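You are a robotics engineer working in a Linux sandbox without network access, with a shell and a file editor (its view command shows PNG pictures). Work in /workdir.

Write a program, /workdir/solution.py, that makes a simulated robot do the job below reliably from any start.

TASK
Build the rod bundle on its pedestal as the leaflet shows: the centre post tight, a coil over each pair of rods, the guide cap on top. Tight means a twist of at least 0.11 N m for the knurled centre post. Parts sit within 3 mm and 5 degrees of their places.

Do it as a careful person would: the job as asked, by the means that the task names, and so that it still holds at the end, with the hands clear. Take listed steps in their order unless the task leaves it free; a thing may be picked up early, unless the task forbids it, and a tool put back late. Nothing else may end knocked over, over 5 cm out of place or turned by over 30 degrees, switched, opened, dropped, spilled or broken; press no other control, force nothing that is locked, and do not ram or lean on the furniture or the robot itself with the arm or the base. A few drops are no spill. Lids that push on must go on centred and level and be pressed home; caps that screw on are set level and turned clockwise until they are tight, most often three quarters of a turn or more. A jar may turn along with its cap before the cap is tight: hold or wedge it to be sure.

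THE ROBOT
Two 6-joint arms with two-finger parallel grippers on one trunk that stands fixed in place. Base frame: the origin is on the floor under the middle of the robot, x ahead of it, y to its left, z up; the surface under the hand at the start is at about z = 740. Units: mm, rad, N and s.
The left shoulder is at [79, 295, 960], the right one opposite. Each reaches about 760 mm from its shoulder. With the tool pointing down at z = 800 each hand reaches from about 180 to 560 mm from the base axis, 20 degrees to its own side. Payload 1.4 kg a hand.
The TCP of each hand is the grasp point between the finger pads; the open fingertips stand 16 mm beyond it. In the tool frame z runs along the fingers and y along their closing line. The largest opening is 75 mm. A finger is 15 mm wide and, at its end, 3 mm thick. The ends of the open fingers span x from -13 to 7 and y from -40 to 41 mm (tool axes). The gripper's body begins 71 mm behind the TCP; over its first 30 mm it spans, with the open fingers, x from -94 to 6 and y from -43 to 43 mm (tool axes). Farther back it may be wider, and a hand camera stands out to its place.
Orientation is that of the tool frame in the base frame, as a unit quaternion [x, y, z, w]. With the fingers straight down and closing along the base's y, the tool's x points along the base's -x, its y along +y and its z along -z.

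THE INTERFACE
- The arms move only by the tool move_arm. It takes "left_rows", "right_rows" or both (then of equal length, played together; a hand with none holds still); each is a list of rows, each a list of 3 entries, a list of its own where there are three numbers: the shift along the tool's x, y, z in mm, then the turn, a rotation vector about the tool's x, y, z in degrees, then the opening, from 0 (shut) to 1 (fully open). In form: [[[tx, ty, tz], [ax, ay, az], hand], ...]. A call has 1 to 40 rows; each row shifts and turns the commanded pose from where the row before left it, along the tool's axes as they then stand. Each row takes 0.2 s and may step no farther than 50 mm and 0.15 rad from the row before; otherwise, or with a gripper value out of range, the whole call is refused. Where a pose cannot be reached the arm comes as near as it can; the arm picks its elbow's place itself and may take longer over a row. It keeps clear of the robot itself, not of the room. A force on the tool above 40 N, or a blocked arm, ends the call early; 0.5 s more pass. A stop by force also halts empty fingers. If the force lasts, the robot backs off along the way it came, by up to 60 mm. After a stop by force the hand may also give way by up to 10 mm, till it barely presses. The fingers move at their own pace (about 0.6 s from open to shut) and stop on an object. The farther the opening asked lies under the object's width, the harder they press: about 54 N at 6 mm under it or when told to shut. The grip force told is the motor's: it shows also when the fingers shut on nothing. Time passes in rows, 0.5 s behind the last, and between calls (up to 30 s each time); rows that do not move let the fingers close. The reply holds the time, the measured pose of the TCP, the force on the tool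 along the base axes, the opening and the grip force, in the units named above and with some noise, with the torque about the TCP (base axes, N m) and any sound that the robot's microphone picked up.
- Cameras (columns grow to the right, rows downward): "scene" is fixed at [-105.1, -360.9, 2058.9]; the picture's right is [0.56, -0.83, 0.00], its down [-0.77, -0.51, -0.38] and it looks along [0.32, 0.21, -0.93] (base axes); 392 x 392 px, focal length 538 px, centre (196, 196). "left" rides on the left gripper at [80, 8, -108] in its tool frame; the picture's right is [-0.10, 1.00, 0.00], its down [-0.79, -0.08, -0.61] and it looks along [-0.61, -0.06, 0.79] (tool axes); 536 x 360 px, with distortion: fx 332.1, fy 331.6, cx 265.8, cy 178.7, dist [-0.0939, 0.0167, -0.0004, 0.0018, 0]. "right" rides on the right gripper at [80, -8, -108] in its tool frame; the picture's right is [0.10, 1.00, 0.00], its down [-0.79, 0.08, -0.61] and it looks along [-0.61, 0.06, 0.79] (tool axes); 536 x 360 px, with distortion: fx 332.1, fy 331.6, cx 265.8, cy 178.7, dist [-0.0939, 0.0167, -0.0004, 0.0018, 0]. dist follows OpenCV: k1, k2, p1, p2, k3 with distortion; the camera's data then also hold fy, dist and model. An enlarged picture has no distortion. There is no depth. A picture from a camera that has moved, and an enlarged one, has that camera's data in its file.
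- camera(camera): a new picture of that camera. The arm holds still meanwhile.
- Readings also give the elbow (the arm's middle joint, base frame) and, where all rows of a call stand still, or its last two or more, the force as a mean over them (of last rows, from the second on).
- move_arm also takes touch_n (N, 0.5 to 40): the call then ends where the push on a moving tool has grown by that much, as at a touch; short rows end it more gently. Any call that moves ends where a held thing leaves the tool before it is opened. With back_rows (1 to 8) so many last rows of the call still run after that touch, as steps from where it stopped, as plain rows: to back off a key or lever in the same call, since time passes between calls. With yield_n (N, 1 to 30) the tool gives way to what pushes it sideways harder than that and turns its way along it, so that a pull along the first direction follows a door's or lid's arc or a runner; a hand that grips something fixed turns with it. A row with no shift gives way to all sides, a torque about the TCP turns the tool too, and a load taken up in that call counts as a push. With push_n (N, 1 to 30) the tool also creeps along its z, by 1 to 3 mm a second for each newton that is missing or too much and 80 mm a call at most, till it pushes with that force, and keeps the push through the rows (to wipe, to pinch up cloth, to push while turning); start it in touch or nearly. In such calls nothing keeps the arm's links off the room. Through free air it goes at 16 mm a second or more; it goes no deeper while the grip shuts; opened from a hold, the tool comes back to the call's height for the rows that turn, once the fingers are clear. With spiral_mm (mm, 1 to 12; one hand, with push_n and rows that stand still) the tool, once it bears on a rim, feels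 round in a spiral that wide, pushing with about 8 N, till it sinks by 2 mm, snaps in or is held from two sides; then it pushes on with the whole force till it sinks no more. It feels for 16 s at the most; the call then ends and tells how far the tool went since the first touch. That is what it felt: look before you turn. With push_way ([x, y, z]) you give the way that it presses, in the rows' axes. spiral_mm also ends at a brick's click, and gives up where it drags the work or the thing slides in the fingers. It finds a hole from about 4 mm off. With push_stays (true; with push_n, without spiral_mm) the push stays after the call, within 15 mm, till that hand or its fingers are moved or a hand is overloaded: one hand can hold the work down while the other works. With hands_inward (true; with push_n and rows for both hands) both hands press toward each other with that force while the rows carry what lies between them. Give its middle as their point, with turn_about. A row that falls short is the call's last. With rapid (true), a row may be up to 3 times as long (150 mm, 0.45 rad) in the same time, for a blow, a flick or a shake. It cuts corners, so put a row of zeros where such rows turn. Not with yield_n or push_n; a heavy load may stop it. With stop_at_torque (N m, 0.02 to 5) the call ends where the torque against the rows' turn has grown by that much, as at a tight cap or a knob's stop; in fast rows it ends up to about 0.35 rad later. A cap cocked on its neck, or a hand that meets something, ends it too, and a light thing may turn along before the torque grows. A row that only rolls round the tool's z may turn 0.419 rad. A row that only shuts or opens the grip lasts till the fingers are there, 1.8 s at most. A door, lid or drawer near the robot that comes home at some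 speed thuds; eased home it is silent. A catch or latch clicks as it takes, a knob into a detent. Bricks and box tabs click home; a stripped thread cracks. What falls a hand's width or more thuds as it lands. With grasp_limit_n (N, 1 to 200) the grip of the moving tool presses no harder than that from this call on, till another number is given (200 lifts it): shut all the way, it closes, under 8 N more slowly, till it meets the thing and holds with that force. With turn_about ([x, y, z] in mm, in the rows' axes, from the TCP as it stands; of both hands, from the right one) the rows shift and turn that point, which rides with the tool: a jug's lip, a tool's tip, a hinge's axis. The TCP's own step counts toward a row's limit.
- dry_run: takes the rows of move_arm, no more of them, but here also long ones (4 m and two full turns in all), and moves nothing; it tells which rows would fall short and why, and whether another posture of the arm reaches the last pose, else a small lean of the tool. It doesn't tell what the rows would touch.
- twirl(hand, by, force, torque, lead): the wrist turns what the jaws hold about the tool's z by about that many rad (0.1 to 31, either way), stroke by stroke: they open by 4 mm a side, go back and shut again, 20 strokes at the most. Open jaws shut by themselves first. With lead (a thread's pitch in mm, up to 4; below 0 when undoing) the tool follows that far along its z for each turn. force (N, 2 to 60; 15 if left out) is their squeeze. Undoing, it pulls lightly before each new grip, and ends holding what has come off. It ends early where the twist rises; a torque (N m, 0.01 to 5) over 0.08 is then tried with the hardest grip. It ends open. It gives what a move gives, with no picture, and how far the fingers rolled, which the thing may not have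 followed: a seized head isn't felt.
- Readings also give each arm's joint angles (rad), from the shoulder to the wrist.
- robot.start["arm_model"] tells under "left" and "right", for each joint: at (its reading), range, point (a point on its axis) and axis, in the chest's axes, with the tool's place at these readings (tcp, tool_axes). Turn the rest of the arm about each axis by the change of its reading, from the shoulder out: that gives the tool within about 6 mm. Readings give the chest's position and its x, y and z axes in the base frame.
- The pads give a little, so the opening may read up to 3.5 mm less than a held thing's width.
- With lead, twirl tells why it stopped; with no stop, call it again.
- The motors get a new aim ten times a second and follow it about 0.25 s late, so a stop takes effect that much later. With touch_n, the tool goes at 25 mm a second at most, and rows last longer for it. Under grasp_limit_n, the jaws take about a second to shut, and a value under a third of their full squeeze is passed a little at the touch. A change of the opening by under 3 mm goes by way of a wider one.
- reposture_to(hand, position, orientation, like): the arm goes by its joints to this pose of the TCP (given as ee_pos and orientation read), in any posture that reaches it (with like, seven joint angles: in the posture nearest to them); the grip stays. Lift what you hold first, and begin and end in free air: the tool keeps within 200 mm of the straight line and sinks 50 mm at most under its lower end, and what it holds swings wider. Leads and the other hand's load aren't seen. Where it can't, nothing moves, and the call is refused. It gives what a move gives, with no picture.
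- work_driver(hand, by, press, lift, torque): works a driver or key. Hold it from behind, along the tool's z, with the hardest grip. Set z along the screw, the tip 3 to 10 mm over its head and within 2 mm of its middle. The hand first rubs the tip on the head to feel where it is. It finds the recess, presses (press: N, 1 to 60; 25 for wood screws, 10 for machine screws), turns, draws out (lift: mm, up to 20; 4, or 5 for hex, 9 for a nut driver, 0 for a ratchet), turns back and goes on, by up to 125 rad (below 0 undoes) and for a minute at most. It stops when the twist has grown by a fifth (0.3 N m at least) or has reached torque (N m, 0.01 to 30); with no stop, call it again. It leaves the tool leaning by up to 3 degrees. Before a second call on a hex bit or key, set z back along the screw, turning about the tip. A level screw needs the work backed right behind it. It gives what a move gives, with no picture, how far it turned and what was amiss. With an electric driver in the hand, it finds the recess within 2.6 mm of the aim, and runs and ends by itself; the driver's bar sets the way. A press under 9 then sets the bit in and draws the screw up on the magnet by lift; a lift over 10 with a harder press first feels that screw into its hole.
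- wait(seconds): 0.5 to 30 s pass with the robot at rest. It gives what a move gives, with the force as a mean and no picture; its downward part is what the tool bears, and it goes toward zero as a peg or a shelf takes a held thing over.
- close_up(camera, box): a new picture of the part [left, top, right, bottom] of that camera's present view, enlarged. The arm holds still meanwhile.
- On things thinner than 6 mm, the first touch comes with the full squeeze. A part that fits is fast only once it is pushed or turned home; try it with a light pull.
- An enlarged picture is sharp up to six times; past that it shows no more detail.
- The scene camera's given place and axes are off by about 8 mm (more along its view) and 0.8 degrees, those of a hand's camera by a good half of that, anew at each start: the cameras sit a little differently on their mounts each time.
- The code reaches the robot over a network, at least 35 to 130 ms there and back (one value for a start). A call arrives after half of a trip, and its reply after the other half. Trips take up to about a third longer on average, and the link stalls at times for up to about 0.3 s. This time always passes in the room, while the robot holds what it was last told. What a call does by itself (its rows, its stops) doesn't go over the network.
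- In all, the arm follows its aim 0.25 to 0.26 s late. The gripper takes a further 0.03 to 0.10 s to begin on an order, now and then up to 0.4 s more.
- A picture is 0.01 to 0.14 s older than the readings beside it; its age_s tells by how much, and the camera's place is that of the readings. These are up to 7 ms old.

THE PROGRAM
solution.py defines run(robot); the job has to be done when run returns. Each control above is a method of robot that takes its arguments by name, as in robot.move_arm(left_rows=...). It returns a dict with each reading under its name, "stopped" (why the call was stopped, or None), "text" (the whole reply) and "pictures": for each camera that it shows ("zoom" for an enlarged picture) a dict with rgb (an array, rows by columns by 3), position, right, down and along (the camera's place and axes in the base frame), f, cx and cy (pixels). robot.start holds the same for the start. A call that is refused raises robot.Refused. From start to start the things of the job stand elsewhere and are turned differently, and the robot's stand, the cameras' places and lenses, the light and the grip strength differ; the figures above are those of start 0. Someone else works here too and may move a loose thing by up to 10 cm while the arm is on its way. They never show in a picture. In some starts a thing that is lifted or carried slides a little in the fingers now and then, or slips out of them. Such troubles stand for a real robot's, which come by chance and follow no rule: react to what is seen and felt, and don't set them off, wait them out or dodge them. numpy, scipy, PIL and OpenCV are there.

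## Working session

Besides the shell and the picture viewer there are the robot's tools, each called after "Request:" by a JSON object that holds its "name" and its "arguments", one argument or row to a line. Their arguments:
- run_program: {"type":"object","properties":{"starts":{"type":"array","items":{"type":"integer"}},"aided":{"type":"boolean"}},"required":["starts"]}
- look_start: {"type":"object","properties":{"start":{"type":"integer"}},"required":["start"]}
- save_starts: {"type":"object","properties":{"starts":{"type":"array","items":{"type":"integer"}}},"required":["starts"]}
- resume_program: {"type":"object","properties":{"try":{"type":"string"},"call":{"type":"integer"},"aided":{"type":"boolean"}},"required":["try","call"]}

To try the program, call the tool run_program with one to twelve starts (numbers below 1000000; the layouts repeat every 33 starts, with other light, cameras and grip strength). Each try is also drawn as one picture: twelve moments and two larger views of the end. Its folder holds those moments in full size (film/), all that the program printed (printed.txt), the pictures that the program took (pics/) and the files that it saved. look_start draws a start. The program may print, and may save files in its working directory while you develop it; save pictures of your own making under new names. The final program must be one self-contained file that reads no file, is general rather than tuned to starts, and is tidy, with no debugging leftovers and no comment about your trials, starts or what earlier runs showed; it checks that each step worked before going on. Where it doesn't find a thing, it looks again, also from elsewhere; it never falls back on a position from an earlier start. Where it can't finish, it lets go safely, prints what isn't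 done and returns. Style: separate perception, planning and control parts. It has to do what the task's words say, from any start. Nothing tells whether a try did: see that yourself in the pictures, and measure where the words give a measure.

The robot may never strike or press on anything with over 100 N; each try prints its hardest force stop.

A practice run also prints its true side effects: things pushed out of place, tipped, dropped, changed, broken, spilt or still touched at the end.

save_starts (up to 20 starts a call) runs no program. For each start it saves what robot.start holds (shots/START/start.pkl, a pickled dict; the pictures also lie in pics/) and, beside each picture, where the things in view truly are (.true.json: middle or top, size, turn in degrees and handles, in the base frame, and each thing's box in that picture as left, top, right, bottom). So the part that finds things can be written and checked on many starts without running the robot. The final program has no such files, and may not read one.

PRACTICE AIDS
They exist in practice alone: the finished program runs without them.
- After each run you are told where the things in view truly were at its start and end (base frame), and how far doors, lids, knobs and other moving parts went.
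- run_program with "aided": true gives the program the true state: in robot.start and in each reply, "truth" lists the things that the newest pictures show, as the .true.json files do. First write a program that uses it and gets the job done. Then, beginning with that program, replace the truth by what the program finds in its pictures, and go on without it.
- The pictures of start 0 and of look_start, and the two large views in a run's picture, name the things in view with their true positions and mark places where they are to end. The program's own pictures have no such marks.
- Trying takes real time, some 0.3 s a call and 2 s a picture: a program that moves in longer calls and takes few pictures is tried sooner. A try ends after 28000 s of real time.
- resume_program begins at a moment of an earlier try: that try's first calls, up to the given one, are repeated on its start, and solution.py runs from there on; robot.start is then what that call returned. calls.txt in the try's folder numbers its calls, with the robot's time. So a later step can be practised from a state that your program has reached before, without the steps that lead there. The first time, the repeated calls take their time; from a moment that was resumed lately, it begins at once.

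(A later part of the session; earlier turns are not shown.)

```bash
cd /workdir && cat src/h_job.py
```

```text
# =====================================================================================
# The job
# =====================================================================================
class Unfinished(Exception):
    """A step failed for good."""


class Job:
    TIGHT = 0.25  # N m; well over the twist asked, as the reading includes the wrist's friction
    PECKS = 9
    PARK = {"left": -0.25, "right": -0.5}  # swing of each arm at rest
    TRIES = 7
    # Swing, yaw and pitch in degrees, radius and height of the poses from which a hand surveys its side.
    SURVEY = ((0, 50, 10, 300, 290), (30, 25, 20, 340, 260), (30, -75, 10, 260, 260), (0, -100, 0, 340, 260),
              (0, -50, 10, 260, 260))

    def __init__(self, robot):
        self.arms = [Arm(robot, "left"), Arm(robot, "right")]
        self.scene = Scene()
        self.pedestal = None
        self.seats = {}  # the seats of each kind of part
        self.ways = []  # the ways of looking that were tried for the present step
        self.sweeps = {arm: 0 for arm in self.arms}

    def park(self, arm):
        goal = arm.raised(self.PARK[arm.side])
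        if abs(arm.joints - goal).max() > 0.1:
            arm.travel(self.scene, goal)

    def nearest(self, point):
        """The arms, the nearest to a point first."""
        return sorted(self.arms, key=lambda arm: distance(arm.kinematics.base, point))

    def take_over(self, arm):
        """Clears the way for one arm."""
        for other in self.arms:
            if other is not arm:
                self.park(other)

    # ---- getting to know the table
    def survey_poses(self, arm):
        """Joint angles high over one side of the table, a little different each time."""
        aside = (0, 14, -14, 28)[self.sweeps[arm] % 4]
        self.sweeps[arm] += 1
        q = np.array([arm.raised((swing + aside) * DEG, yaw * DEG, pitch * DEG, radius, height)
                      for swing, yaw, pitch, radius, height in self.SURVEY])
        return q[hand_clearance(self.scene, arm, q, Gripper.FULL) > 15]

    def sweep(self, arm):
        """Wide pictures from high up, each with its joint angles."""
        self.take_over(arm)
        shots = []
        for joints in self.survey_poses(arm):
            arm.travel(self.scene, joints, Gripper.FULL)
            shots.append((arm.look(), arm.joints))
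        return shots

    def find_fingers(self, arm, shots):
        """Corrects the place of the camera on the hand by where it sees the fingers."""
        steady = copy(shots[0][0])
        steady.image = np.mean([view.image for view, _ in shots], axis=0)
        steady.camera, steady.hidden = arm.mount, 0 * steady.hidden
        fingers = find_fingertips(steady, arm.width)
        note("fingers", fingers.score, fingers.pose[:3, 3])
        if fingers.score < 0.5:
            raise Setback(f"the {arm.side} camera doesn't show its fingers")
        arm.mount = inverse(fingers.pose) @ arm.mount

    def sight_pedestal(self, arm, view, joints, place, floors):
        seen = recognise(view, arm.palette.masks(view)["cream"], PEDESTAL, place, PEDESTAL.postures, floors, 2)
        if seen is None or seen.score < 0.7 or len(visible_edges(view, PEDESTAL, seen.pose)) < 110:
            return []
        return [Sighting(arm.kinematics, joints, replace(seen, pose=arm.mount @ inverse(view.camera) @ seen.pose))]

    def wide_views(self, shots):
        views = [(arm, arm.reseat(view, joints)) for arm in shots for view, joints in shots[arm]]
        return [(view, arm.palette.masks(view)) for arm, view in views]

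    def take_stock(self, shots):
        """Lists the things that the wide pictures of both arms show."""
        views = self.wide_views(shots)
        self.scene.bounds, self.scene.spots = table_bounds(views), bare_spots(views)
        self.scene.things = [self.pedestal, find_leaflet(views)]
        for shape in (COLLAR, POST, CAP, COIL):
            update_stock(self.scene, views, shape)
        rack = spot_rack(self.scene, views)
        if merit(rack) < 15:
            raise Setback("the rack isn't seen")
        self.scene.things += [rack, *racked_rods(rack)]

    def prepare(self):
        shots, sightings = {}, []
        for arm in self.arms:
            arm.set_opening(Gripper.FULL)
            shots[arm] = self.sweep(arm)
            arm.palette = Palette([view for view, _ in shots[arm]])
            self.find_fingers(arm, shots[arm])
            for view, joints in shots[arm]:
                view = arm.reseat(view, joints)
                for place in blob_places(view, arm.palette.masks(view)["cream"], PEDESTAL):
                    sightings += self.sight_pedestal(arm, view, joints, place, TABLE_Z + np.arange(-45, 46, 15))
        if not sightings:
            raise Setback("the pedestal isn't seen")
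        self.pedestal = calibrate(sightings)
        self.take_stock(shots)
        for arm in self.arms[::-1]:
            self.take_over(arm)
            centre = self.pedestal.pose[:3, 3]
            options, _ = viewpoints(self.scene, arm, centre, (230, 280, 330), gap=38)
            for q in spread_out(options, 7):
                arm.travel(self.scene, q)
                view = arm.look(centre, 230)
                sightings += self.sight_pedestal(arm, view, arm.joints, centre, TABLE_Z + np.arange(-15, 16, 15))
            self.pedestal = calibrate(sightings)
            note("calibrated", arm.side, len(sightings), self.pedestal)
            if sum(sighting.kinematics is arm.kinematics for sighting in sightings) < 4 or self.pedestal.score < 0.4:
                raise Setback(f"the {arm.side} camera's views of the pedestal don't agree")
        self.take_stock(shots)

    def search(self, shape):
        """Looks over the table, the likeliest places first, until all parts of a kind are known."""
        for _ in range(3 if self.scene.loose(shape) else 9):
            arm, joints, clear = plan_search(self.scene, self.arms)
            self.take_over(arm)
            arm.travel(self.scene, joints, Gripper.FULL)
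            view = arm.look()
            note("search", view)
            self.scene.chances *= 1 - 0.7 * clear
            if shape is ROD:
                update_rods(self.scene, view, arm.palette.masks(view))
            else:
                update_stock(self.scene, [(view, arm.palette.masks(view))], shape, upset=True)
            if self.scene.missing(shape) <= 0:
                return

    # ---- close looks
    def among(self, view, target=None):
        """A view with all that may hide a thing in it."""
        loads = [arm.load for arm in self.arms if arm.held is not None and arm.held is not target]
        return view.among([thing for thing in self.scene.things + loads if thing is not target])

    def see(self, view, thing, mm=1.5, degrees=1.0):
        """A known thing as a view shows it."""
        seen = refit(self.among(view, thing), thing, mm, degrees)
        note("see", self.among(view, thing), seen, (replace(thing),), untwist(inverse(thing.pose) @ seen.pose))
        return seen

    def aligned(self, view, *others):
        """A view with its camera put right by the pedestal, the collar and others, as far as it shows them."""
        view = copy(view)
        for base in [*self.scene.bases, *others]:
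            seen = self.see(view, base, 1.5, 0.4)
            if seen.score > 0.6 and seen.found > 35:
                view.camera, view.exact = base.pose @ inverse(seen.pose) @ view.camera, True
        return view

    def look_aside(self, arm, thing, point, unlike, mm, *view_options):
        """A picture of a point of a thing, from a side that is new for this step."""
        self.take_over(arm)
        joints = side_view(self.scene, arm, thing, point, [*unlike, *self.ways], *view_options)
        arm.travel(self.scene, joints, Gripper.FULL)
        view = arm.look(point, mm)
        self.ways.append(point - view.eye)
        return view

    def close_look(self, arm, part, unlike=()):
        """A view of a part, with what stands in front of it hidden, and its masks."""
        view = self.scene.unhidden(self.look_aside(arm, part, part.middle, unlike, 60 + 1.3 * part.shape.size), part)
        return view, arm.palette.masks(view)

    def inspect_rack(self, arm, rack, unlike):
        view = self.look_aside(arm, rack, rack.middle + 45 * UP, unlike, 350, 0.5, (230, 280))
        masks = arm.palette.masks(view)
        seen = find_rack(self.scene, view, masks, rack.middle, self.scene.places_taken(rack))
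        note("rack", view, seen, (replace(rack),))
        if seen.score < 0.72 or seen.found < 40:
            raise Setback("the rack isn't seen clearly")
        self.scene.move_rack(rack, seen)
        for rod in self.scene.rods_in(rack):
            if nose_absent(view, masks, rod):
                self.scene.forget(rod)

    def inspect_stray(self, arm, rod, unlike):
        """How a rod lies that isn't in the rack, from two sides."""
        views = [self.close_look(arm, rod, unlike) for _ in range(2)]
        known = [other for other in self.scene.things if other.shape is ROD and other is not rod]
        fits = [trace_rod(self.scene, pair, pixel) for pair in (views, views[::-1])
                for pixel in stray_noses(self.scene, *pair[0], known)[:2]]
        seen = max(fits or [Thing(ROD, rod.pose)], key=lambda fit: merit(fit) - distance(fit.middle, rod.middle) / 5)
        note("stray1", views[0][0], seen, (views, replace(rod)))
        note("stray2", views[1][0], seen)
        return seen

    def inspect_part(self, arm, part, unlike):
        """How a part lies; if one look leaves that open, from two sides."""
        shape = part.shape
        view, masks = first = self.close_look(arm, part, unlike)
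        seen = refit_nearby(view, part, 1.5, 1.5)
        note("inspect", view, seen, (replace(part),))
        for postures in (shape.postures, shape.upsets):
            if seen.score < 0.88 and len(postures):
                floors = self.scene.floors(shape, part.middle)
                other = recognise(view, masks[shape.colour], shape, part.middle, postures, floors)
                seen = max(seen, other or seen, key=merit)
                note("inspect", view, seen)
        if seen.score < 0.85 and masks[shape.colour].any():
            part.pose = seen.pose if seen.score > 0.5 else part.pose
            views = [first, self.close_look(arm, part)]
            fits = [fit_in_all([view for view, _ in views], seen)]
            if fits[0].score < 0.85:
                fits.append(recognise_anyhow(views, shape, seen.middle) or fits[0])
            seen = max(fits, key=merit)
            note("inspect1", views[0][0], seen)
            note("inspect2", views[1][0], seen)
        return seen

    def inspect(self, arm, part, unlike):
        """Finds out from close by how a part lies.  For a rod in the rack, the rack tells that."""
        holder = self.scene.holder(part)
        if holder is not part:
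            return self.inspect_rack(arm, holder, unlike)
        seen = (self.inspect_stray if part.shape is ROD else self.inspect_part)(arm, part, unlike)
        if seen.score < 0.5:
            self.scene.forget(part)
            raise Setback(f"the {part.shape.name} isn't where it was")
        part.pose, part.cov, part.score, part.inspected = seen.pose, seen.cov, seen.score, True

    def check_hold(self, arm, view):
        """Measures how the part sits in the hand."""
        if not arm.holds:
            raise Setback(f"the {arm.held.shape.name} slipped out of the fingers")
        note("before", remember(arm.held))
        arm.held = fit_held(self.among(view, arm.held), arm.palette.masks(view), arm.tool, arm.held)
        note("held", self.among(view, arm.held), arm.load, (arm.tool, remember()), untwist(shift(-PAD) @ arm.held.pose @ inverse(remember().pose) @ shift(PAD)))

    def confirm(self, arm, view, seat):
        """Brings the pose of a part up to date, if a hand's view shows it in its seat."""
        part, view = seat.part, self.among(view, seat.part)
        seen = refit(self.scene.singled_out(view, part), part, 0.2, 0.2)
        note("confirm", view, seen, untwist(inverse(seat.pose) @ seen.pose), float(np.sqrt(seen.cov[5, 5]) / DEG), view.exact, float(colour_share(view, arm.palette.masks(view), seen)))
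        in_place = (seen.tilt < 4 * DEG and abs(seat.height(seen)) < 2.5
                    and distance(seen.pose[:3, 3], seat.pose[:3, 3]) < 5)
        plain = seen.score > 0.7 and seen.found > 15 and colour_share(view, arm.palette.masks(view), seen) > 0.22
        if in_place and plain and (view.exact or not part.shape.limits):
            part.pose, part.cov, part.score = seen.pose, seen.cov, seen.score

    def review(self, seats, arm=None):
        """Looks from several sides until it is known how each part sits; gives the seats where none is seen."""
        ways = []
        while len(ways) < 4 + len(seats) and not all(seat.measured for seat in seats):
            parts = [seat.part for seat in seats if not seat.measured]
            point = (np.mean([part.middle for part in parts], axis=0) + seats[0].base.middle) / 2
            arms = sorted(self.nearest(point), key=lambda other: other is not arm)
            arm, joints = plan_look(self.scene, arms, parts, point, ways)
            self.take_over(arm)
            arm.travel(self.scene, joints)
            view = self.aligned(arm.look(point, 190))
            ways.append(point - view.eye)
            for seat in seats:
                self.confirm(arm, view, seat)
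        return [seat for seat in seats if not seat.part.score]

    # ---- taking a part
    def choose(self, seat):
        """The loose part that is best taken for a seat, seen from close by, and the way to take it."""
        shape, scene = seat.shape, self.scene
        if scene.missing(shape) > 0:
            self.search(shape)
        while True:
            if not scene.loose(shape):
                raise Setback(f"no {shape.name} is to be seen")
            parts = sorted(scene.loose(shape), key=lambda part: scene.holder(part) is not part)
            grasp, part = plan_fetch(scene, self.arms, parts, seat)
            if part.inspected:
                break
            eyes = [(rise(LIFT) @ part.pose @ grasp.frame @ grasp.arm.mount)[:3, 3]] if grasp.arm else []
            self.inspect(grasp.arm or self.nearest(part.middle)[0], part, [part.middle - eye for eye in eyes])
        if grasp.arm is None and scene.holder(part) is part:
            self.push(plan_freeing(scene, self.arms, part), part)
            scene.lose(part)
        if grasp.arm is None:
            raise Setback(f"the {shape.name} can't be taken as it lies")
        return grasp, part

    def push(self, push, part):
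        """Pushes or pulls a part, aiming by a look from just above."""
        arm = push.arm
        if arm is None:
            raise Setback(f"the {part.shape.name} is out of the fingers' reach")
        self.take_over(arm)
        note("push", arm.side, push.cost, push.way, push.length, push.touch[:3, 2], push.touch[:3, 0])
< truncated lines 294-353 >
...k_hold(arm, view)
        base = seat.base and self.see(view, seat.base, 1.5, 0.5)
        seen = replace(seat, base=base) if base and base.score > 0.5 and base.found > 25 else seat
        leans = []
        for rod in seat.rods:
            upright = seen.pose @ inverse(seat.pose) @ shift(rod.pose[:3, 3])
            fit = fit_edges(self.among(view, rod), Thing(ROD, upright, spread(upright, 0.7, (1.5, 1.5, 0.1))))
            note("tip", self.among(view, rod), fit, fit.top - apply(upright, UP * ROD.LENGTH))
            if fit.score > 0.5 and fit.found > 12:
                leans.append(fit.top - apply(upright, UP * ROD.LENGTH))
        return view, seen, np.mean(leans or [np.zeros(3)], axis=0) * (1, 1, 0)

    def rod_foot(self, arm, view, mouth):
        """Where a rod that was pressed down stands, and whether that is plainly beside the hole."""
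        foot, end = arm.load.pose[:3, 3], foot_on(view, arm.load.pose, mouth[2])
        note("foot", None if end is None else end - mouth, foot - mouth)
        if end is None:
            return None, False
        beside = distance(end, mouth) > (4.5 if foot[2] < mouth[2] - 7 else 2.3)
        if beside and 10 < distance(end, foot) < 30:
            swung = apply(inverse(arm.tool), end + 4 * unit(foot - end))
            arm.held = replace(arm.held, pose=with_foot_at(arm.held.pose, swung))
            note("grounded", view, arm.load, end - foot)
        away = unit((mouth - view.eye) * (1, 1, 0))
        if distance(end, mouth) < 4.5 and -2.3 < (end - mouth) @ away < 0.5:
            # A rod just beyond the hole can't be told from the hole, and seems to end at its near rim.
            end = end + (3 - (end - mouth) @ away) * away
        return end, beside

    def enter(self, arm, seat):
        """Pecks with the held part until it sinks into its seat; a look at each miss corrects the aim.

        Gives the seat as it was last seen and the pose of the tool for it, or nothing."""
        before, is_rod = arm.load, seat.shape is ROD
        view, seen, aside = self.line_up(arm, seat)
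        aim = shift(aside) @ rise(seat.entry) @ seen.pose @ inverse(arm.held.pose)
        lowest = aim[2, 3] - 10
        arm.anchor()
        for peck in range(self.PECKS):
            swung = angle_between(arm.load.pose[:3, 2], before.pose[:3, 2])
            if distance(arm.load.middle, before.middle) > 5 or swung > 4 * DEG:
                break
            arm.peck(aim)
            note("peck", arm.load.pose[:3, 3] - (rise(seat.entry) @ seen.pose)[:3, 3], arm.force)
            before = arm.load
            if is_rod or seen.depth(arm.load) < 2.5:
                view, seen, aside = self.line_up(arm, seat)
            in_air = seen.depth(arm.load) < -2.5 and arm.tool[2, 3] < aim[2, 3] - 3
            end, beside = self.rod_foot(arm, view, seen.mouth) if is_rod and not in_air else (None, False)
            if not beside and (-2 if is_rod else 2.5) < seen.depth(arm.load) < seat.inside:
                arm.straight(rise(-10.0) @ aim)
                note("more", arm.load.pose[:3, 3] - (rise(seat.entry) @ seen.pose)[:3, 3], arm.force)
                before = arm.load
                if is_rod or seen.depth(arm.load) < seat.inside:
                    view, seen, aside = self.line_up(arm, seat)
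            foot = apply(arm.load.pose, seat.shape.foot)
            miss = ((foot if end is None else end) - seen.mouth - aside) * (1, 1, 0)
            centred = seat.shape is POST and np.linalg.norm(miss) < 1.3
            if not beside and np.linalg.norm(miss) < 7 and seen.depth(arm.load) > seat.inside - 1.5 * centred:
                return seen, shift(-aside / 2) @ rise(-seat.entry) @ aim
            if in_air:
                aim = rise(max(-4.0, lowest - aim[2, 3])) @ aim
            stray = 0.7 * np.sqrt(max(peck - 1, 0)) * turn("z", 2.4 * peck)[:3, 0]
            yaw = untwist(inverse(arm.load.pose) @ seen.pose)[5]
            note("miss", miss, yaw / DEG, beside, in_air)
            aim = shift(stray - miss) @ turned_about(aim, turn("z", yaw), foot)
        return None, None

    def sink(self, arm, seat, goal, drop):
        """Lowers a part that has entered its seat, down to where it is let go; tells whether it got there."""
        arm.bearing = seat.shape.weight if drop else arm.bearing
        start = max(seat.entry - 8, drop)
        for level in np.linspace(start, drop, int(np.ceil((start - drop) / 35)) + 1)[1:]:
            arm.straight(rise(level) @ goal, 7.0)
            note("sink", arm.load.pose[:3, 3] - seat.pose[:3, 3], level, arm.force)
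            if seat.height(arm.load) > level + min(0.4 * (seat.entry - level), 9):
                return False
        if seat.shape is CAP:
            arm.bearing = CAP.weight
            arm.settle(rise(2.0) @ goal, 0.9, PAD, 3)
            arm.straight(rise(-2.5) @ arm.kinematics.tool(arm.wanted))
            note("centred", arm.load.pose[:3, 3] - seat.pose[:3, 3], arm.force)
        return True

    def place(self, arm, seat):
        """Puts the held part into a seat and lets it go."""
        for _ in range(3):
            held, drop, cost = plan_seating(self.scene, arm, seat)
            if not np.isfinite(cost):
                raise Setback(f"the {seat.shape.name} can't be fitted as it is held")
            arm.held = held
            note("place", seat.shape.name, seat.pose[:3, 3], drop, cost)
            arm.travel(self.scene, arm.kinematics.joints(rise(seat.entry + HOVER) @ seat.pose @ inverse(held.pose)))
            seen, goal = self.enter(arm, seat)
            if seen and self.sink(arm, seen, goal, drop):
                break
            arm.bearing = seat.shape.weight
            arm.straight(rise(max(seat.entry + HOVER - seat.height(arm.load), 0.0)) @ arm.kinematics.tool(arm.wanted))
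        else:
            raise Setback(f"the {seat.shape.name} doesn't go in")
        arm.relax()
        arm.held = None
        arm.set_opening(arm.width + 1 + RELEASE)
        arm.anchor()
        self.presume(seat)
        arm.straight(rise(seat.clear_height(drop) - drop) @ arm.tool)

    def presume(self, seat):
        """Counts a part as being in a seat."""
        seat.part = Thing(seat.shape, seat.pose, spread(seat.pose, 1.0, 1.0), inspected=True,
                          fitted=seat in self.seats[seat.shape])
        self.scene.things.append(seat.part)

    def lay_down(self, arm, onward=()):
        """Puts the held part on the table in whatever way it sits in the fingers."""
        goal = plan_laying_down(self.scene, arm, onward)
        arm.travel(self.scene, arm.kinematics.joints(rise(LIFT) @ goal))
        arm.anchor()
        arm.straight(goal, 6.0)
        self.scene.things.append(Thing(arm.held.shape, arm.load.pose, spread(arm.load.pose, 3, 3)))
        arm.held, arm.bearing = None, 0.0
        arm.set_opening(arm.width + 1 + RELEASE)
        arm.straight(rise(LIFT) @ goal)

    def deliver(self, seat):
        """Brings a part to a seat, if need be by way of a resting place; gives the arm that put it there."""
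        for _ in range(4):
            if not any(arm.held for arm in self.arms):
                self.take(*self.choose(seat))
            arm = next(arm for arm in self.arms if arm.held)
            hold = [Grasp(0.0, arm, inverse(arm.held.pose), arm.width, arm.width)]
            onward = that_seat(self.scene, all_grasps(self.arms, seat.shape), seat)
            way, goal = plan_delivery(self.scene, hold, onward, seat)
            if way.arm is None:
                self.lay_down(arm, onward)
                continue
            self.place(arm, goal)
            if goal is seat:
                return arm
        raise Setback(f"the {seat.shape.name} can't be brought to its place")

    def verify(self, seat, arm=None):
        """Makes sure that a part sits in its seat, first from where the arm that has worked on it stands."""
        seat.doubt()
        if arm and not seat.shape.limits:
            self.confirm(arm, self.aligned(arm.look(seat.part.middle, 190)), seat)
        if self.review([seat], arm):
            self.scene.lose(seat.part)
            seat.part = None
            raise Setback(f"the {seat.shape.name} isn't in its place")

    def correct(self, seat):
        """Pushes a part that has come to rest askew or off the middle, until it sits well."""
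        extra = 0.0
        for _ in range(4 if seat.shape.limits else 0):
            push, before = plan_correction(self.scene, self.arms, seat, extra), seat.part.pieces()[0]
            if push is None or push.arm is None:
                return
            self.push(push, seat.part)
            self.verify(seat, push.arm)
            extra = extra + 1.2 if distance(seat.part.pieces()[0], before).max() < 1 else 0.0

    def fit(self, seat):
        self.verify(seat, None if seat.part else self.deliver(seat))
        self.correct(seat)

    # ---- tightening the post
    def tighten(self, arm, post):
        """Turns the post by small steps with the hardest grip; tells whether the twist rose to TIGHT."""
        arm.set_opening(0, grasp_limit_n=200)
        arm.relax()
        twists = [0.0]
        while len(twists) < 14 and np.mean(twists[-2:]) < self.TIGHT:
            turned = turned_about(arm.kinematics.tool(arm.wanted), turn("z", -3 * DEG), post.middle)
            arm.follow([arm.kinematics.joints(turned)], rest=2, may_stop=True)
            twists.append(arm.moment[2])
        note("tighten", np.array(twists) * 100)
        arm.relax()
        arm.set_opening(POST.LOOSE)
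        return np.mean(twists[-2:]) >= self.TIGHT

    def screw_down(self, seat):
        """Turns the post, stroke by stroke, until it is tight; gives the arm that did it."""
        post = seat.part
        arm, tools = plan_stroke(self.scene, self.arms, post)
        note("stroke", arm.side, len(tools))
        self.take_over(arm)
        arm.travel(self.scene, arm.kinematics.joints(rise(LIFT) @ tools[0]), POST.LOOSE)
        arm.anchor()
        arm.straight(tools[0])
        start, turns, tight, stroke = seat.place[2, 3], 0.0, False, tools
        while turns < 7 and not tight:
            arm.settle(stroke[0], 2.0, PAD, 2)
            arm.set_opening(0, grasp_limit_n=20)
            if abs(arm.width + 1 - POST.grips[0].width) > 3:
                arm.set_opening(POST.LOOSE)
                raise Setback("the fingers missed the post")
            reply = arm.follow(arm.kinematics.joints(rise(-3.0) @ stroke[2::2]), rest=2, rapid=True,
                               stop_at_torque=0.08, may_stop=True)
            reached = int(np.argmin(angle_between(tools[:, :3, 1], arm.tool[:3, 1])))
            turns += max(reached, 10) * STROKE_STEP / 360
            note("turn", turns, reply["stopped"] is not None, arm.width, arm.moment * 100)
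            seat.place = rise(max(start - turns * POST.LEAD, COLLAR.HUB))
            post.pose, stroke = seat.pose, rise(seat.place[2, 3] - start) @ tools
            arm.relax()
            arm.set_opening(POST.LOOSE)
            arm.anchor()
            arm.follow(arm.kinematics.joints(stroke[:reached + 1:2][::-1]), rapid=True)
            if reply["stopped"] or start - turns * POST.LEAD < COLLAR.HUB - 0.4:
                arm.settle(stroke[0], 1.5, PAD, 2)
                tight = self.tighten(arm, post)
        arm.anchor()
        arm.straight(rise(LIFT) @ arm.tool)
        if not tight:
            raise Setback("the post doesn't get tight")
        seat.place = rise(COLLAR.HUB)
        post.pose = seat.pose
        return arm

    def screw_on(self, seat):
        if seat.part is None:
            seat.place = rise(COLLAR.HUB + POST.THREAD)
        self.fit(seat)
        arm = self.screw_down(seat)
        self.verify(seat, arm)
        self.seats[COLLAR][0].doubt()
        self.review(self.seats[COLLAR], arm)

    # ---- setbacks
    def recover(self, seat):
        """Finds out whether the hands still hold what they took.  What slipped over its seat may be in it."""
        for arm in self.arms:
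            arm.anchor()
            if arm.held is not None:
                arm.follow([], rest=2)
                if not arm.holds:
                    self.scene.lose(arm.load)
                    if seat and distance(arm.load.middle[:2], seat.pose[:2, 3]) < 20:
                        self.presume(seat)
                    arm.held, arm.bearing = None, 0.0

    def persist(self, step, *seats):
        """Does a step, for a seat if one is given, and tries it anew after a setback."""
        self.ways, reason = [], None
        for arm in self.arms:
            arm.shunned = []
        for _ in range(self.TRIES):
            try:
                if reason:
                    self.recover(*seats or [None])
                return step(*seats)
            except (Setback, np.linalg.LinAlgError) as setback:
                reason = str(setback)
                print(f"Setback: {reason}")
                for arm in self.arms:
                    arm.shunned.append(arm.goal)
        raise Unfinished(reason)

    def leave(self):
        """Sets down what a hand still holds, and takes both hands away."""
        for arm in self.arms:
            if arm.holds:
                self.lay_down(arm)
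        for arm in sorted(self.arms, key=lambda arm: abs(arm.tool[1, 3])):
            self.park(arm)

    # ---- the leaflet's steps
    def mount(self, shape):
        self.seats[shape] = plan_seats(self.scene, self.arms, shape)
        for seat in self.seats[shape]:
            self.persist(self.screw_on if shape is POST else self.fit, seat)

    def look_over(self):
        """Checks that the parts with a loose fit still sit well, now that all are on."""
        seats = self.seats[COIL] + self.seats[CAP]
        for seat in seats:
            seat.doubt()
        if self.review(seats):
            raise Unfinished("a part isn't seen in its place")
        for seat in seats:
            self.correct(seat)
            note("final", seat.shape.name, seat.offset, seat.skew / DEG)
        if any(np.linalg.norm(seat.offset) > 3 or abs(seat.skew) > 5 * DEG for seat in seats):
            raise Unfinished("a part doesn't sit well")


def run(robot):
    job = Job(robot)
    steps = [("finding the parts", job.persist, job.prepare)]
    steps += [(f"fitting the {shape.name}" + "s" * (shape.count > 1), job.mount, shape)
              for shape in (COLLAR, POST, ROD, COIL, CAP)]
    steps += [("the last check", job.persist, job.look_over)]
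    try:
        while steps:
            _, step, argument = steps[0]
            step(argument)
            steps.pop(0)
        print("The rod bundle is built.")
    except Exception as failure:
        print(f"Stopped: {failure}.  Not done: {', '.join(name for name, *_ in steps)}.")
    try:
        job.persist(job.leave)
    except Unfinished as failure:
        print(f"The hands could not be taken away: {failure}.")
```

```bash
cd /workdir && sed -n 290,358p src/h_job.py; cat src/b_shapes.py
```

```text
        if arm is None:
            raise Setback(f"the {part.shape.name} is out of the fingers' reach")
        self.take_over(arm)
        note("push", arm.side, push.cost, push.way, push.length, push.touch[:3, 2], push.touch[:3, 0])
        arm.travel(self.scene, arm.kinematics.joints(rise(LIFT) @ push.pose(-RUN_UP)), push.opening)
        arm.anchor()
        arm.straight(rise(20.0) @ push.pose(-RUN_UP), rest=2)
        view = arm.look(part.middle, 150)
        drift = view.camera @ inverse(self.aligned(view, part).camera)
        push = replace(push, touch=shift(apply(drift, part.middle) - part.middle) @ push.touch)
        arm.straight(push.pose(-RUN_UP), 6.0)
        arm.settle(push.pose(-RUN_UP), 1.0, TIP, 2)
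        arm.straight(push.pose(push.length), max(2.0, push.length / 8))
        arm.settle(push.pose(push.length), 1.2, TIP, 1)
        note("pushed", apply(arm.tool, TIP) - apply(push.pose(push.length), TIP), arm.force)
        if push.opening:
            arm.straight(rise(-4.0) @ arm.kinematics.tool(arm.wanted))
            arm.set_opening(0, grasp_limit_n=200)
            note("pull", arm.width)
            arm.relax()
            arm.straight(rise(1.5) @ push.pose(push.length - DRAW), 6.0)
            arm.set_opening(push.opening)
        else:
            arm.anchor()
            arm.straight(push.pose(push.length - RUN_UP - 2), 4.0)
        arm.straight(rise(LIFT) @ arm.tool)

    def take(self, grasp, part):
        arm, shape = grasp.arm, part.shape
        self.take_over(arm)
        note("grasp", grasp, part)
        arm.travel(self.scene, plan_hover(grasp, part), grasp.opening)
        view = self.among(arm.look(part.middle, 30 + shape.size), part)
        seen = refit_nearby(view, part, 1.5, 1.0)
        note("above", view, seen, (replace(part),), untwist(inverse(part.pose) @ seen.pose))
        if seen.score < (0.5 if self.scene.letdowns(part) else 0.72):
            self.scene.distrust(part)
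            raise Setback(f"the {shape.name} isn't seen where it was")
        part.pose, part.cov, part.inspected = seen.pose, seen.cov, False
        goal = part.pose @ grasp.frame
        arm.anchor()
        arm.straight(rise(arm.tool[2, 3] - goal[2, 3] - 5) @ goal)
        arm.straight(rise(20.0) @ goal)
        arm.straight(goal, 6.0)
        arm.settle(goal, 2.0, PAD)
        if shape is ROD and part.tilt > 80 * DEG:
            arm.straight(rise(-5.0) @ arm.kinematics.tool(arm.wanted))
        arm.set_opening(0, grasp_limit_n=200)
        note("closed", arm.width, untwist(inverse(goal) @ arm.tool))
        if abs(arm.width + 1 - grasp.width) > 3:
            arm.set_opening(grasp.opening)
            raise Setback(f"the fingers missed the {shape.name}")
        self.scene.things.remove(part)
        arm.held, arm.gripped = pinched(shape, inverse(arm.tool) @ part.pose, grasp.frame), arm.width
        arm.relax()
        arm.bearing = shape.weight
        arm.straight(rise(LIFT) @ arm.tool)

    # ---- fitting a part
    def line_up(self, arm, seat):
        """Looks at the held part and its seat.  Gives the view, the seat as seen, and how far its mouth lies aside."""
        points = np.vstack([*arm.load.pieces(), circle(40, seat.mouth, 12), circle(40, seat.mouth - 30 * UP, 12)])
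        view = arm.look((points.min(0) + points.max(0)) / 2, 0.75 * distance(points.min(0), points.max(0)))
        self.check_hold(arm, view)
        base = seat.base and self.see(view, seat.base, 1.5, 0.5)
        seen = replace(seat, base=base) if base and base.score > 0.5 and base.found > 25 else seat
        leans = []
        for rod in seat.rods:
            upright = seen.pose @ inverse(seat.pose) @ shift(rod.pose[:3, 3])


# =====================================================================================
# Models of the things
# =====================================================================================
# An edge sample is a row of nine numbers: the point, the outward normal of the plane through the
# edge and the eye, and the way the colour changes outward (zero where any change will do).
ANY, BRIGHTER = np.zeros(3), np.ones(3) / 3
LESS_RED, LESS_BLUE, LESS_CREAM = np.array([(-0.7, 0.7, 0), (0.6, 0.6, -0.75), (-0.5, 0.2, 0.25)])


def edge_samples(P, tangent, outward, eye, change):
    normal = unit(np.cross(tangent, P - eye))
    normal *= np.where((normal * outward).sum(-1) < 0, -1, 1)[:, None]
    return np.c_[P, normal, np.tile(change, (len(P), 1))]


def circle(radius, centre, count):
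    a = (np.arange(count) + 0.5) * 2 * np.pi / count
    return np.c_[np.cos(a), np.sin(a), 0 * a] * radius + centre


def ring_edge(radius, centre, count, eye, change=ANY, outward=None):
    radial = circle(1, (0, 0, 0), count)
    return edge_samples(radial * radius + centre, np.cross(UP, radial),
                        radial if outward is None else outward, eye, change)


def line_edge(a, b, outward, count, eye, change=ANY):
    return edge_samples(np.linspace(a, b, count + 2)[1:-1], np.subtract(b, a), np.array(outward), eye, change)


def flank_edges(cone, eye, count, change=ANY, centre=(0, 0, 0)):
    """The two outlines of a cone (r0, z0, r1, z1) along z."""
    r0, z0, r1, z1 = cone
    x, y, z = eye - centre
    cosine = (r0 + (r1 - r0) / (z1 - z0) * (z - z0)) / (np.hypot(x, y) + 1e-9)
    edges = [np.zeros((0, 9))]
    for side in (1, -1) if abs(cosine) < 0.95 else ():
        a = np.arctan2(y, x) + side * np.arccos(cosine)
        out = np.array([np.cos(a), np.sin(a), 0])
        edges.append(line_edge(out * r0 + UP * z0 + centre, out * r1 + UP * z1 + centre, out, count, eye, change))
    return np.vstack(edges)


def box_edges(centre, half, eye, count, change):
    """The outline of a box."""
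    edges = []
    for along, (u, v) in enumerate(((1, 2), (0, 2), (0, 1))):
        for a, b in ((1, 1), (1, -1), (-1, 1), (-1, -1)):
            out = a * np.eye(3)[u] + b * np.eye(3)[v]
            middle, reach = centre + out * half, np.eye(3)[along] * half
            if ((eye - middle)[u] * a > 0) != ((eye - middle)[v] * b > 0):
                edges.append(line_edge(middle - reach, middle + reach, out, count, eye, change))
    return np.vstack(edges)


def joined_distance(*outside):
    """Signed distance to the common part of solids whose faces meet squarely."""
    return np.sqrt(sum(np.maximum(gap, 0) ** 2 for gap in outside)) + np.minimum(np.maximum.reduce(outside), 0)


def box_distance(P, centre, half):
    return joined_distance(*np.moveaxis(abs(P - centre) - half, -1, 0))


def box_corners(centre, half):
    return np.stack(grid(*[(-1, 1)] * 3), -1) * half + centre


def resting(yaws, tilts=(0,), headings=(0,)):
    yaw, tilt, heading = grid(yaws, tilts, headings)
    return turn("z", heading * DEG) @ turn("y", tilt * DEG) @ turn("z", yaw * DEG)


def all_ways(yaws=(0,), steepest=180, step=15):
    """Postures with the axis in every direction, about evenly apart."""
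    counts = {tilt: 1 + int(360 / step * np.sin(tilt * DEG)) for tilt in range(0, steepest + 1, step)}
    return np.vstack([resting(yaws, (tilt,), np.arange(count) * 360 / count) for tilt, count in counts.items()])


# The holes for the rods, pair by pair, and the middles of the pairs.
PAIR_RADIUS, PAIR_HALF = 28.37, 9.77
QUARTERS = turn("z", np.arange(4) * np.pi / 2)
HOLES = apply(QUARTERS, [(PAIR_RADIUS, -PAIR_HALF, 0), (PAIR_RADIUS, PAIR_HALF, 0)]).reshape(8, 3)


PAD = np.array([1.0, 0.0, 8.0])   # the middle of the finger pads in the tool's frame
TIP = np.array([1.6, 0.0, 14.0])  # the same for the ends of the fingers


@dataclass(frozen=True)
class Grip:
    """A way to hold a thing: the pads at a height on its axis, the hand at any of these angles to it."""

    height: float
    width: float
    cost: float = 0.0
    spins: range = range(0, 360, 15)
    pitches: range = range(-30, 91, 10)
    depth: float = 8.0  # how far the fingertips reach past the axis
    lying: float = 0.0  # degrees by which all this is turned about the thing's x

    def frames(self):
        """Poses of the tool in the thing's frame."""
        spin, pitch = grid(self.spins, self.pitches)
        return (turn("x", self.lying * DEG) @ rise(self.height) @ hand_down(spin * DEG, pitch * DEG)
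                @ shift((-PAD[0], 0, self.depth - 16)))


class Shape:
    """A kind of thing in its own frame.  By default it is a stack of cones along z."""

    name = colour = ""
    count = 1
    cones = rims = ()
    postures = resting((0,))      # how it is mostly found
    upsets = np.zeros((0, 4, 4))  # how else it may come to rest on the table
    any_postures = all_ways()
    spins = (0,)                  # turns about z that the outline doesn't tell apart
    blur = 0.05                   # how far its edges may lie from the model's
    weight = 0.0                  # in N
    peck = (4.0, 3.0)             # how deep and how hard it is tried against its seat, in mm and N
    grips = ()
    alike = resting((0,))         # turns that leave it the same
    foot = np.zeros(3)            # the middle of its underside
    play = (0.3, 0.3)             # how far it may be off its seat, in mm and degrees along each axis
    limits = None                 # for a loose fit, the shift and the turn past which it is pushed into place

    def __init__(self):
        self.all_postures = np.vstack([self.postures, self.upsets])
        self.pieces = self.convex_pieces()
        self.corners = np.vstack(self.pieces)
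        self.middle = (self.corners.min(0) + self.corners.max(0)) / 2
        self.size = 2 * distance(self.corners, self.middle).max()

    def convex_pieces(self):
        return [np.vstack([circle(r0, UP * z0, 24), circle(r1, UP * z1, 24)]) for r0, z0, r1, z1 in self.cones]

    def standing(self, posture, floor):
        """The pose in this posture that has its middle over the origin and its lowest point at floor."""
        T = posture @ shift(-self.middle)
        return rise(floor - apply(T, self.corners)[:, 2].min()) @ T

    def spheres(self, T):
        """Small spheres over the surface, for the thing at pose T."""
        points = np.vstack([circle(np.interp(z, (z0, z1), (r0, r1)), UP * z, int(4 + r0 / 1.5))
                            for r0, z0, r1, z1 in self.cones for z in np.linspace(z0, z1, int(2 + (z1 - z0) / 9))])
        return np.c_[apply(T, points), np.full(len(points), 0.5)]

    def distance(self, P):
        r, z = np.sqrt(P[..., 0] ** 2 + P[..., 1] ** 2), P[..., 2]
        return np.min([joined_distance(r - (r0 if r0 == r1 else np.interp(z, (z0, z1), (r0, r1))),
                                       np.maximum(z0 - z, z - z1))
                       for r0, z0, r1, z1 in self.cones], axis=0)

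    def edges(self, eye):
        edges = [ring_edge(r, UP * z, int(16 + 1.5 * r), eye) for r, z in self.rims]
        edges += [flank_edges(cone, eye, int((cone[3] - cone[1]) / 3)) for cone in self.cones]
        return np.vstack(edges)


class Pedestal(Shape):
    """Origin in the middle of the plate's top."""

    name, colour = "pedestal", "cream"
    RADIUS, PLATE, HEIGHT, STEM = 81.4, 8.0, 32.0, 62.0
    SOCKET, SOCKET_HEIGHT, BORE, SCREW, SCREW_AT = 24.05, 10.0, 15.45, 3.9, 55.9
    cones = ((RADIUS, -PLATE, RADIUS, 0),)
    spins = range(-45, 45, 15)

    def convex_pieces(self):
        return super().convex_pieces() + [circle(self.STEM, -UP * self.HEIGHT, 12)]

    def socket(self):
        return UP * self.SOCKET_HEIGHT / 2, np.array([self.SOCKET, self.SOCKET, self.SOCKET_HEIGHT / 2])

    def distance(self, P):
        stem = joined_distance(np.hypot(P[..., 0], P[..., 1]) - self.STEM, P[..., 2])
        socket = np.maximum(box_distance(P, *self.socket()), self.BORE - abs(P[..., :2]).max(-1))
        return np.min([super().distance(P), stem, socket], axis=0)

    def edges(self, eye):
        top = ring_edge(self.RADIUS, (0, 0, 0), 100, eye)
        under = ring_edge(self.RADIUS, -UP * self.PLATE, 100, eye)
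        facing = (top[:, :3] * (eye - top[:, :3])).sum(1) > 0
        edges = [top[~facing], under[facing], box_edges(*self.socket(), eye, 10, BRIGHTER)]
        for Q in QUARTERS:
            edges.append(ring_edge(self.SCREW, Q[:3, 0] * self.SCREW_AT, 12, eye, BRIGHTER))
            edges.append(line_edge(*apply(Q, [(self.BORE, -self.BORE, 0), (self.BORE, self.BORE, 0)]),
                                   -Q[:3, 0], 6, eye, BRIGHTER))
        return np.vstack(edges)


class Rack(Shape):
    """The block that the rods stand in; origin in the middle of its top."""

    name, colour = "rack", "cream"
    HALF = np.array([42.0, 78.0, 9.0])
    TOP, DEPTH = TABLE_Z + 26, 16.0
    PLACES = np.stack(grid((-22.0, 22.0), (-57.0, -19.0, 19.0, 57.0), (0.0,)), -1)

    def border(self, gap):
        """Points along the sides of the top, so far outside them."""
        x, y = self.HALF[:2] + gap
        return np.vstack([np.stack(grid((-x, x), np.linspace(-66, 66, 7), (0,)), -1),
                          np.stack(grid(np.linspace(-33, 33, 5), (-y, y), (0,)), -1)])

    def convex_pieces(self):
        return [box_corners(-UP * self.HALF, self.HALF)]

    def distance(self, P):
        depth = (self.TOP - TABLE_Z) / 2
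        return box_distance(P, -UP * depth, np.r_[self.HALF[:2], depth])

    def edges(self, eye):
        return box_edges(-UP * self.HALF, self.HALF, eye, 16, LESS_CREAM)


class Leaflet(Shape):
    """The leaning sheet with the room under it; origin in the middle of its lower edge."""

    name, colour = "leaflet", "white"
    WIDTH, LENGTH, FOOT, SLOPE = 420.0, 308.0, 175.0, unit((0.5, 0, 0.866))

    def sheet(self, across, up):
        return np.outer(across, (0, 1, 0)) + np.outer(up, self.SLOPE)

    def convex_pieces(self):
        sheet = self.sheet(*grid((-self.WIDTH / 2, self.WIDTH / 2), (0, self.LENGTH)))
        return [sheet, box_corners((self.FOOT / 2, 0, 2), np.array([self.FOOT / 2, self.WIDTH / 2, 2]))]

    def distance(self, P):
        return joined_distance(P @ np.cross(self.SLOPE, (0, 1, 0)), abs(P[..., 1]) - self.WIDTH / 2,
                               P[..., 2] - self.LENGTH * self.SLOPE[2], P[..., 0] - 200)


class Collar(Shape):
    """Origin in the middle of the disc's top.  The square foot counts as round."""

    name, colour = "collar", "white"
    DISC, FOOT, HUB, STUD, HOLE, DEPTH = 24.0, 9.0, 20.0, 32.0, 5.0, 20.0
    cones = ((14, -DISC - FOOT, 14, -DISC), (44, -DISC, 44, 0), (12, 0, 12, HUB), (4, HUB, 4, STUD))
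    rims = ((44, 0), (44, -DISC), (12, HUB), (3, STUD))
    postures = np.vstack([resting((0,)), resting((0,), (15,), range(0, 360, 60))])
    upsets = resting((0,), (90, 144), range(0, 360, 20))
    spins = range(-45, 45, 9)
    weight, play = 4.5, ((0.4, 0.4, 0.3), (0.2, 0.2, 2))
    grips, alike, foot = (Grip(13, 24),), QUARTERS, -UP * (DISC + FOOT)

    def edges(self, eye):
        return np.vstack([super().edges(eye)] + [ring_edge(self.HOLE, c, 12, eye, BRIGHTER) for c in HOLES])


class Cap(Shape):
    """Origin in the middle of the disc's top."""

    name, colour = "cap", "black"
    DISC, HOLE = 8.0, 5.0
    cones = ((39, -DISC, 39, 0), (7, 0, 7, 9.5), (12, 9.5, 12, 24.5), (12, 24.5, 10.5, 26))
    rims = ((39, 0), (39, -DISC), (12, 9.5), (10.5, 26))
    postures = np.vstack([resting((0,)), resting((0,), (10,), range(0, 360, 90))])
    upsets = resting((0,), (137, 180), range(0, 360, 20))
    spins = range(-45, 45, 9)
    weight, play, limits = 1.0, ((1.8, 1.8, 0.5), (1, 1, 2)), (1.9, 4.5 * DEG)
    grips, alike, foot = (Grip(16, 24),), QUARTERS, -UP * DISC

    def edges(self, eye):
        return np.vstack([super().edges(eye)] + [ring_edge(self.HOLE, c, 12, eye) for c in HOLES])


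class Post(Shape):
    """Origin in the middle of the underside."""

    name, colour = "post", "brass"
    LENGTH, THREAD, LEAD = 64.0, 5.0, 1.25
    LOOSE = 38.0  # an opening at which the fingers swing freely round it
    cones = ((11, 0, 11, 26), (11, 26, 5, 30), (5, 30, 5, 61), (8, 61, 8, LENGTH))
    rims = ((11, 0), (11, 26), (8, 61), (8, LENGTH - 0.7))
    postures = np.vstack([resting((0,)), resting((0,), (60, 94), range(0, 360, 15))])
    weight, play = 1.0, ((0.4, 0.4, 1.5), 0.5)
    grips, alike = (Grip(17, 22), Grip(14, 22, 1, depth=5), Grip(45, 10, 3)), resting(range(0, 360, 15))


class Rod(Shape):
    """Origin in the middle of the lower end; the blue nose is at the top."""

    name, colour, count = "rod", "blue", 8
    RADIUS, LENGTH, NOSE, TAPER, TIP = 3.7, 120.0, 100.0, 113.0, 1.5
    BLUE = 109.0  # the middle of the nose
    cones = ((RADIUS, 0, RADIUS, TAPER), (RADIUS, TAPER, TIP, LENGTH))
    blur = 0.15
    weight, play = 0.5, (0.4, (1.2, 1.2, 0.1))
    grips = tuple(Grip(height, 7.4, (100 - height) / 60, pitches=range(-20, 91, 10))
                  for height in (100, 88, 76, 64, 52))
    # A rod on the table is taken with the very corners of the fingertips.
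    grips += tuple(Grip(height, 7.4, 2, (0 if pitch > 0 else 180,), (pitch,),
                        (1.3 - (4.7 if pitch % 180 < 90 else 6) * abs(np.cos(pitch * DEG))) / abs(np.sin(pitch * DEG)))
                   for height in (15, 40, 64, 82, 100)
                   for pitch in (-116, -103, -90, -80, -70, -60, -50, 64, 72, 80, 90, 103, 116, 130))
    alike = resting(range(0, 360, 15))

    def edges(self, eye):
        count = 4 + int(60 * min(angle_between(-eye, UP * self.NOSE - eye), 0.5))
        return np.vstack([flank_edges((self.RADIUS, 0, self.RADIUS, self.NOSE), eye, count),
                          flank_edges((self.RADIUS, self.NOSE, self.RADIUS, self.TAPER), eye, 5, LESS_BLUE),
                          flank_edges((self.RADIUS, self.TAPER, self.TIP, self.LENGTH), eye, 4, LESS_BLUE),
                          ring_edge(self.TIP, UP * self.LENGTH, 12, eye, LESS_BLUE, UP),
                          ring_edge(self.RADIUS, UP * self.NOSE, 20, eye, LESS_BLUE, -UP),
                          ring_edge(self.RADIUS, (0, 0, 0), 24, eye)])


class Coil(Shape):
    """A flat tube along z, wide along y; origin in its middle."""

    name, colour, count = "coil", "copper", 4
    OUTER, INNER, HALF, ROUNDING, TAPE = 9.75, 6.0, 17.0, 1.8, 2.0
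    postures = np.vstack([resting(range(0, 180, 12)), resting((0,), (90,), range(0, 180, 12))])
    upsets = resting((45, 90, 135), (90,), range(0, 180, 15))
    any_postures = all_ways(range(0, 180, 20), 90)
    blur, peck = 0.2, (7.0, 1.0)
    grips = tuple(Grip(height, width, cost, spins, range(-180, 180, 10), depth)
                  for width, spins in ((39, range(0, 360, 180)), (19.5, range(90, 360, 180)))
                  for height, depth, cost in ((7, 8, 0), (0, 5, 1), (-7, 8, 1)))
    grips += tuple(Grip(height, 2 * 17, 2, (0, 180), range(-180, 180, 15), 5, 90) for height in (-8, 0, 8))
    weight, play, limits = 0.5, ((1.5, 1.5, 0.5), (0.7, 0.7, 5)), (2.35, 2.9 * DEG)
    alike, foot = resting((0, 180), (0, 180)), -UP * HALF

    def outline(self, radius, z):
        ring = circle(radius, UP * z, 24)
        return ring + np.outer(np.sign(ring[:, 1]), (0, PAIR_HALF, 0))

    def convex_pieces(self):
        return [np.vstack([self.outline(self.OUTER, z) for z in (-self.HALF, self.HALF)])]

    def spheres(self, T):
        points = np.vstack([self.outline(self.OUTER, z)[::2] for z in np.linspace(-self.HALF, self.HALF, 4)])
        return np.c_[apply(T, points), np.full(len(points), 0.5)]

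    def distance(self, P):
        r = np.hypot(P[..., 0], np.maximum(abs(P[..., 1]) - PAIR_HALF, 0))
        solid = joined_distance(r - self.OUTER + self.ROUNDING, abs(P[..., 2]) - self.HALF + self.ROUNDING)
        return np.maximum(solid - self.ROUNDING, self.INNER - r)

    def rounded_rim(self, side, eye):
        """The outline of the rim at one end, where it is one."""
        radius, z, edges = self.OUTER - self.ROUNDING, side * (self.HALF - self.ROUNDING), []
        for way in (1, -1):
            end = ring_edge(radius, (0, way * PAIR_HALF, z), 28, eye, LESS_RED)
            flat = line_edge((way * radius, -PAIR_HALF, z), (way * radius, PAIR_HALF, z), (way, 0, 0), 8, eye, LESS_RED)
            edges += [end[way * end[:, 1] > PAIR_HALF], flat[abs(flat[:, 1]) > self.TAPE]]
        edges = np.vstack(edges)
        edges[:, :3] += self.ROUNDING * edges[:, 3:6]
        return edges[side * edges[:, 5] > 0]

    def edges(self, eye):
        edges, x = [], np.sign(eye[0]) * self.OUTER
        straight = self.HALF - self.ROUNDING
        for side in (1, -1):
            flanks = flank_edges((self.OUTER, -straight, self.OUTER, straight), eye, 10, LESS_RED,
                                 (0, side * PAIR_HALF, 0))
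            edges += [self.rounded_rim(side, eye), flanks[side * flanks[:, 1] > PAIR_HALF]]
            if abs(unit(eye - (x, 0, 0))[0]) > 0.3:
                edges.append(line_edge((x, side * self.TAPE, -straight), (x, side * self.TAPE, straight),
                                       (0, -side, 0), 8, eye, LESS_RED))
        return np.vstack(edges)


class Fingertips(Shape):
    """The outlines of the two finger ends as the hand's own camera sees them, in the tool's frame."""

    def __init__(self, opening):
        self.opening = opening
        super().__init__()

    def convex_pieces(self):
        return [box_corners(UP * 8, (6, self.opening / 2, 8))]

    def distance(self, P):
        return np.ones(P.shape[:-1])

    def edges(self, eye):
        (z0, back0, front0, thick0), (z1, back1, front1, thick1) = Gripper.CUTS[:2]
        edges = []
        for side in (1, -1):
            pad = side * self.opening / 2
            tip = (front0, pad + side * thick0, z0)
            x0, x1 = (back0, back1) if side * (pad - eye[1]) > 0 else (front0, front1)
            edges += [line_edge((front0, pad, z0), tip, UP, 4, eye, BRIGHTER),
                      line_edge(tip, (front1, pad + side * thick1, z1), (0, side, 0), 10, eye, BRIGHTER),
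                      line_edge((x0, pad, z0), (x1, pad, z1), (0, -side, 0), 10, eye, BRIGHTER)]
        return np.vstack(edges)


PEDESTAL, RACK, LEAFLET = Pedestal(), Rack(), Leaflet()
COLLAR, POST, ROD, COIL, CAP = Collar(), Post(), Rod(), Coil(), Cap()


@dataclass(eq=False)
class Thing:
    """One thing with its pose, the covariance of a twist of that pose, and how well it matched a picture."""

    shape: Shape
    pose: np.ndarray
    cov: np.ndarray = None
    score: float = 0.0       # the share of its edges that were found
    found: int = 0           # their number
    fitted: bool = False     # it is in its place for good
    inspected: bool = False  # it has been seen from close by

    @property
    def middle(self):
        return apply(self.pose, self.shape.middle)

    @property
    def tilt(self):
        return angle_between(self.pose[:3, 2], UP)

    @property
    def top(self):
        return apply(self.pose, UP * self.shape.corners[:, 2].max())

    def pieces(self):
        return [apply(self.pose, piece) for piece in self.shape.pieces]

    def distance(self, P):
        return self.shape.distance(apply(inverse(self.pose), P))
```

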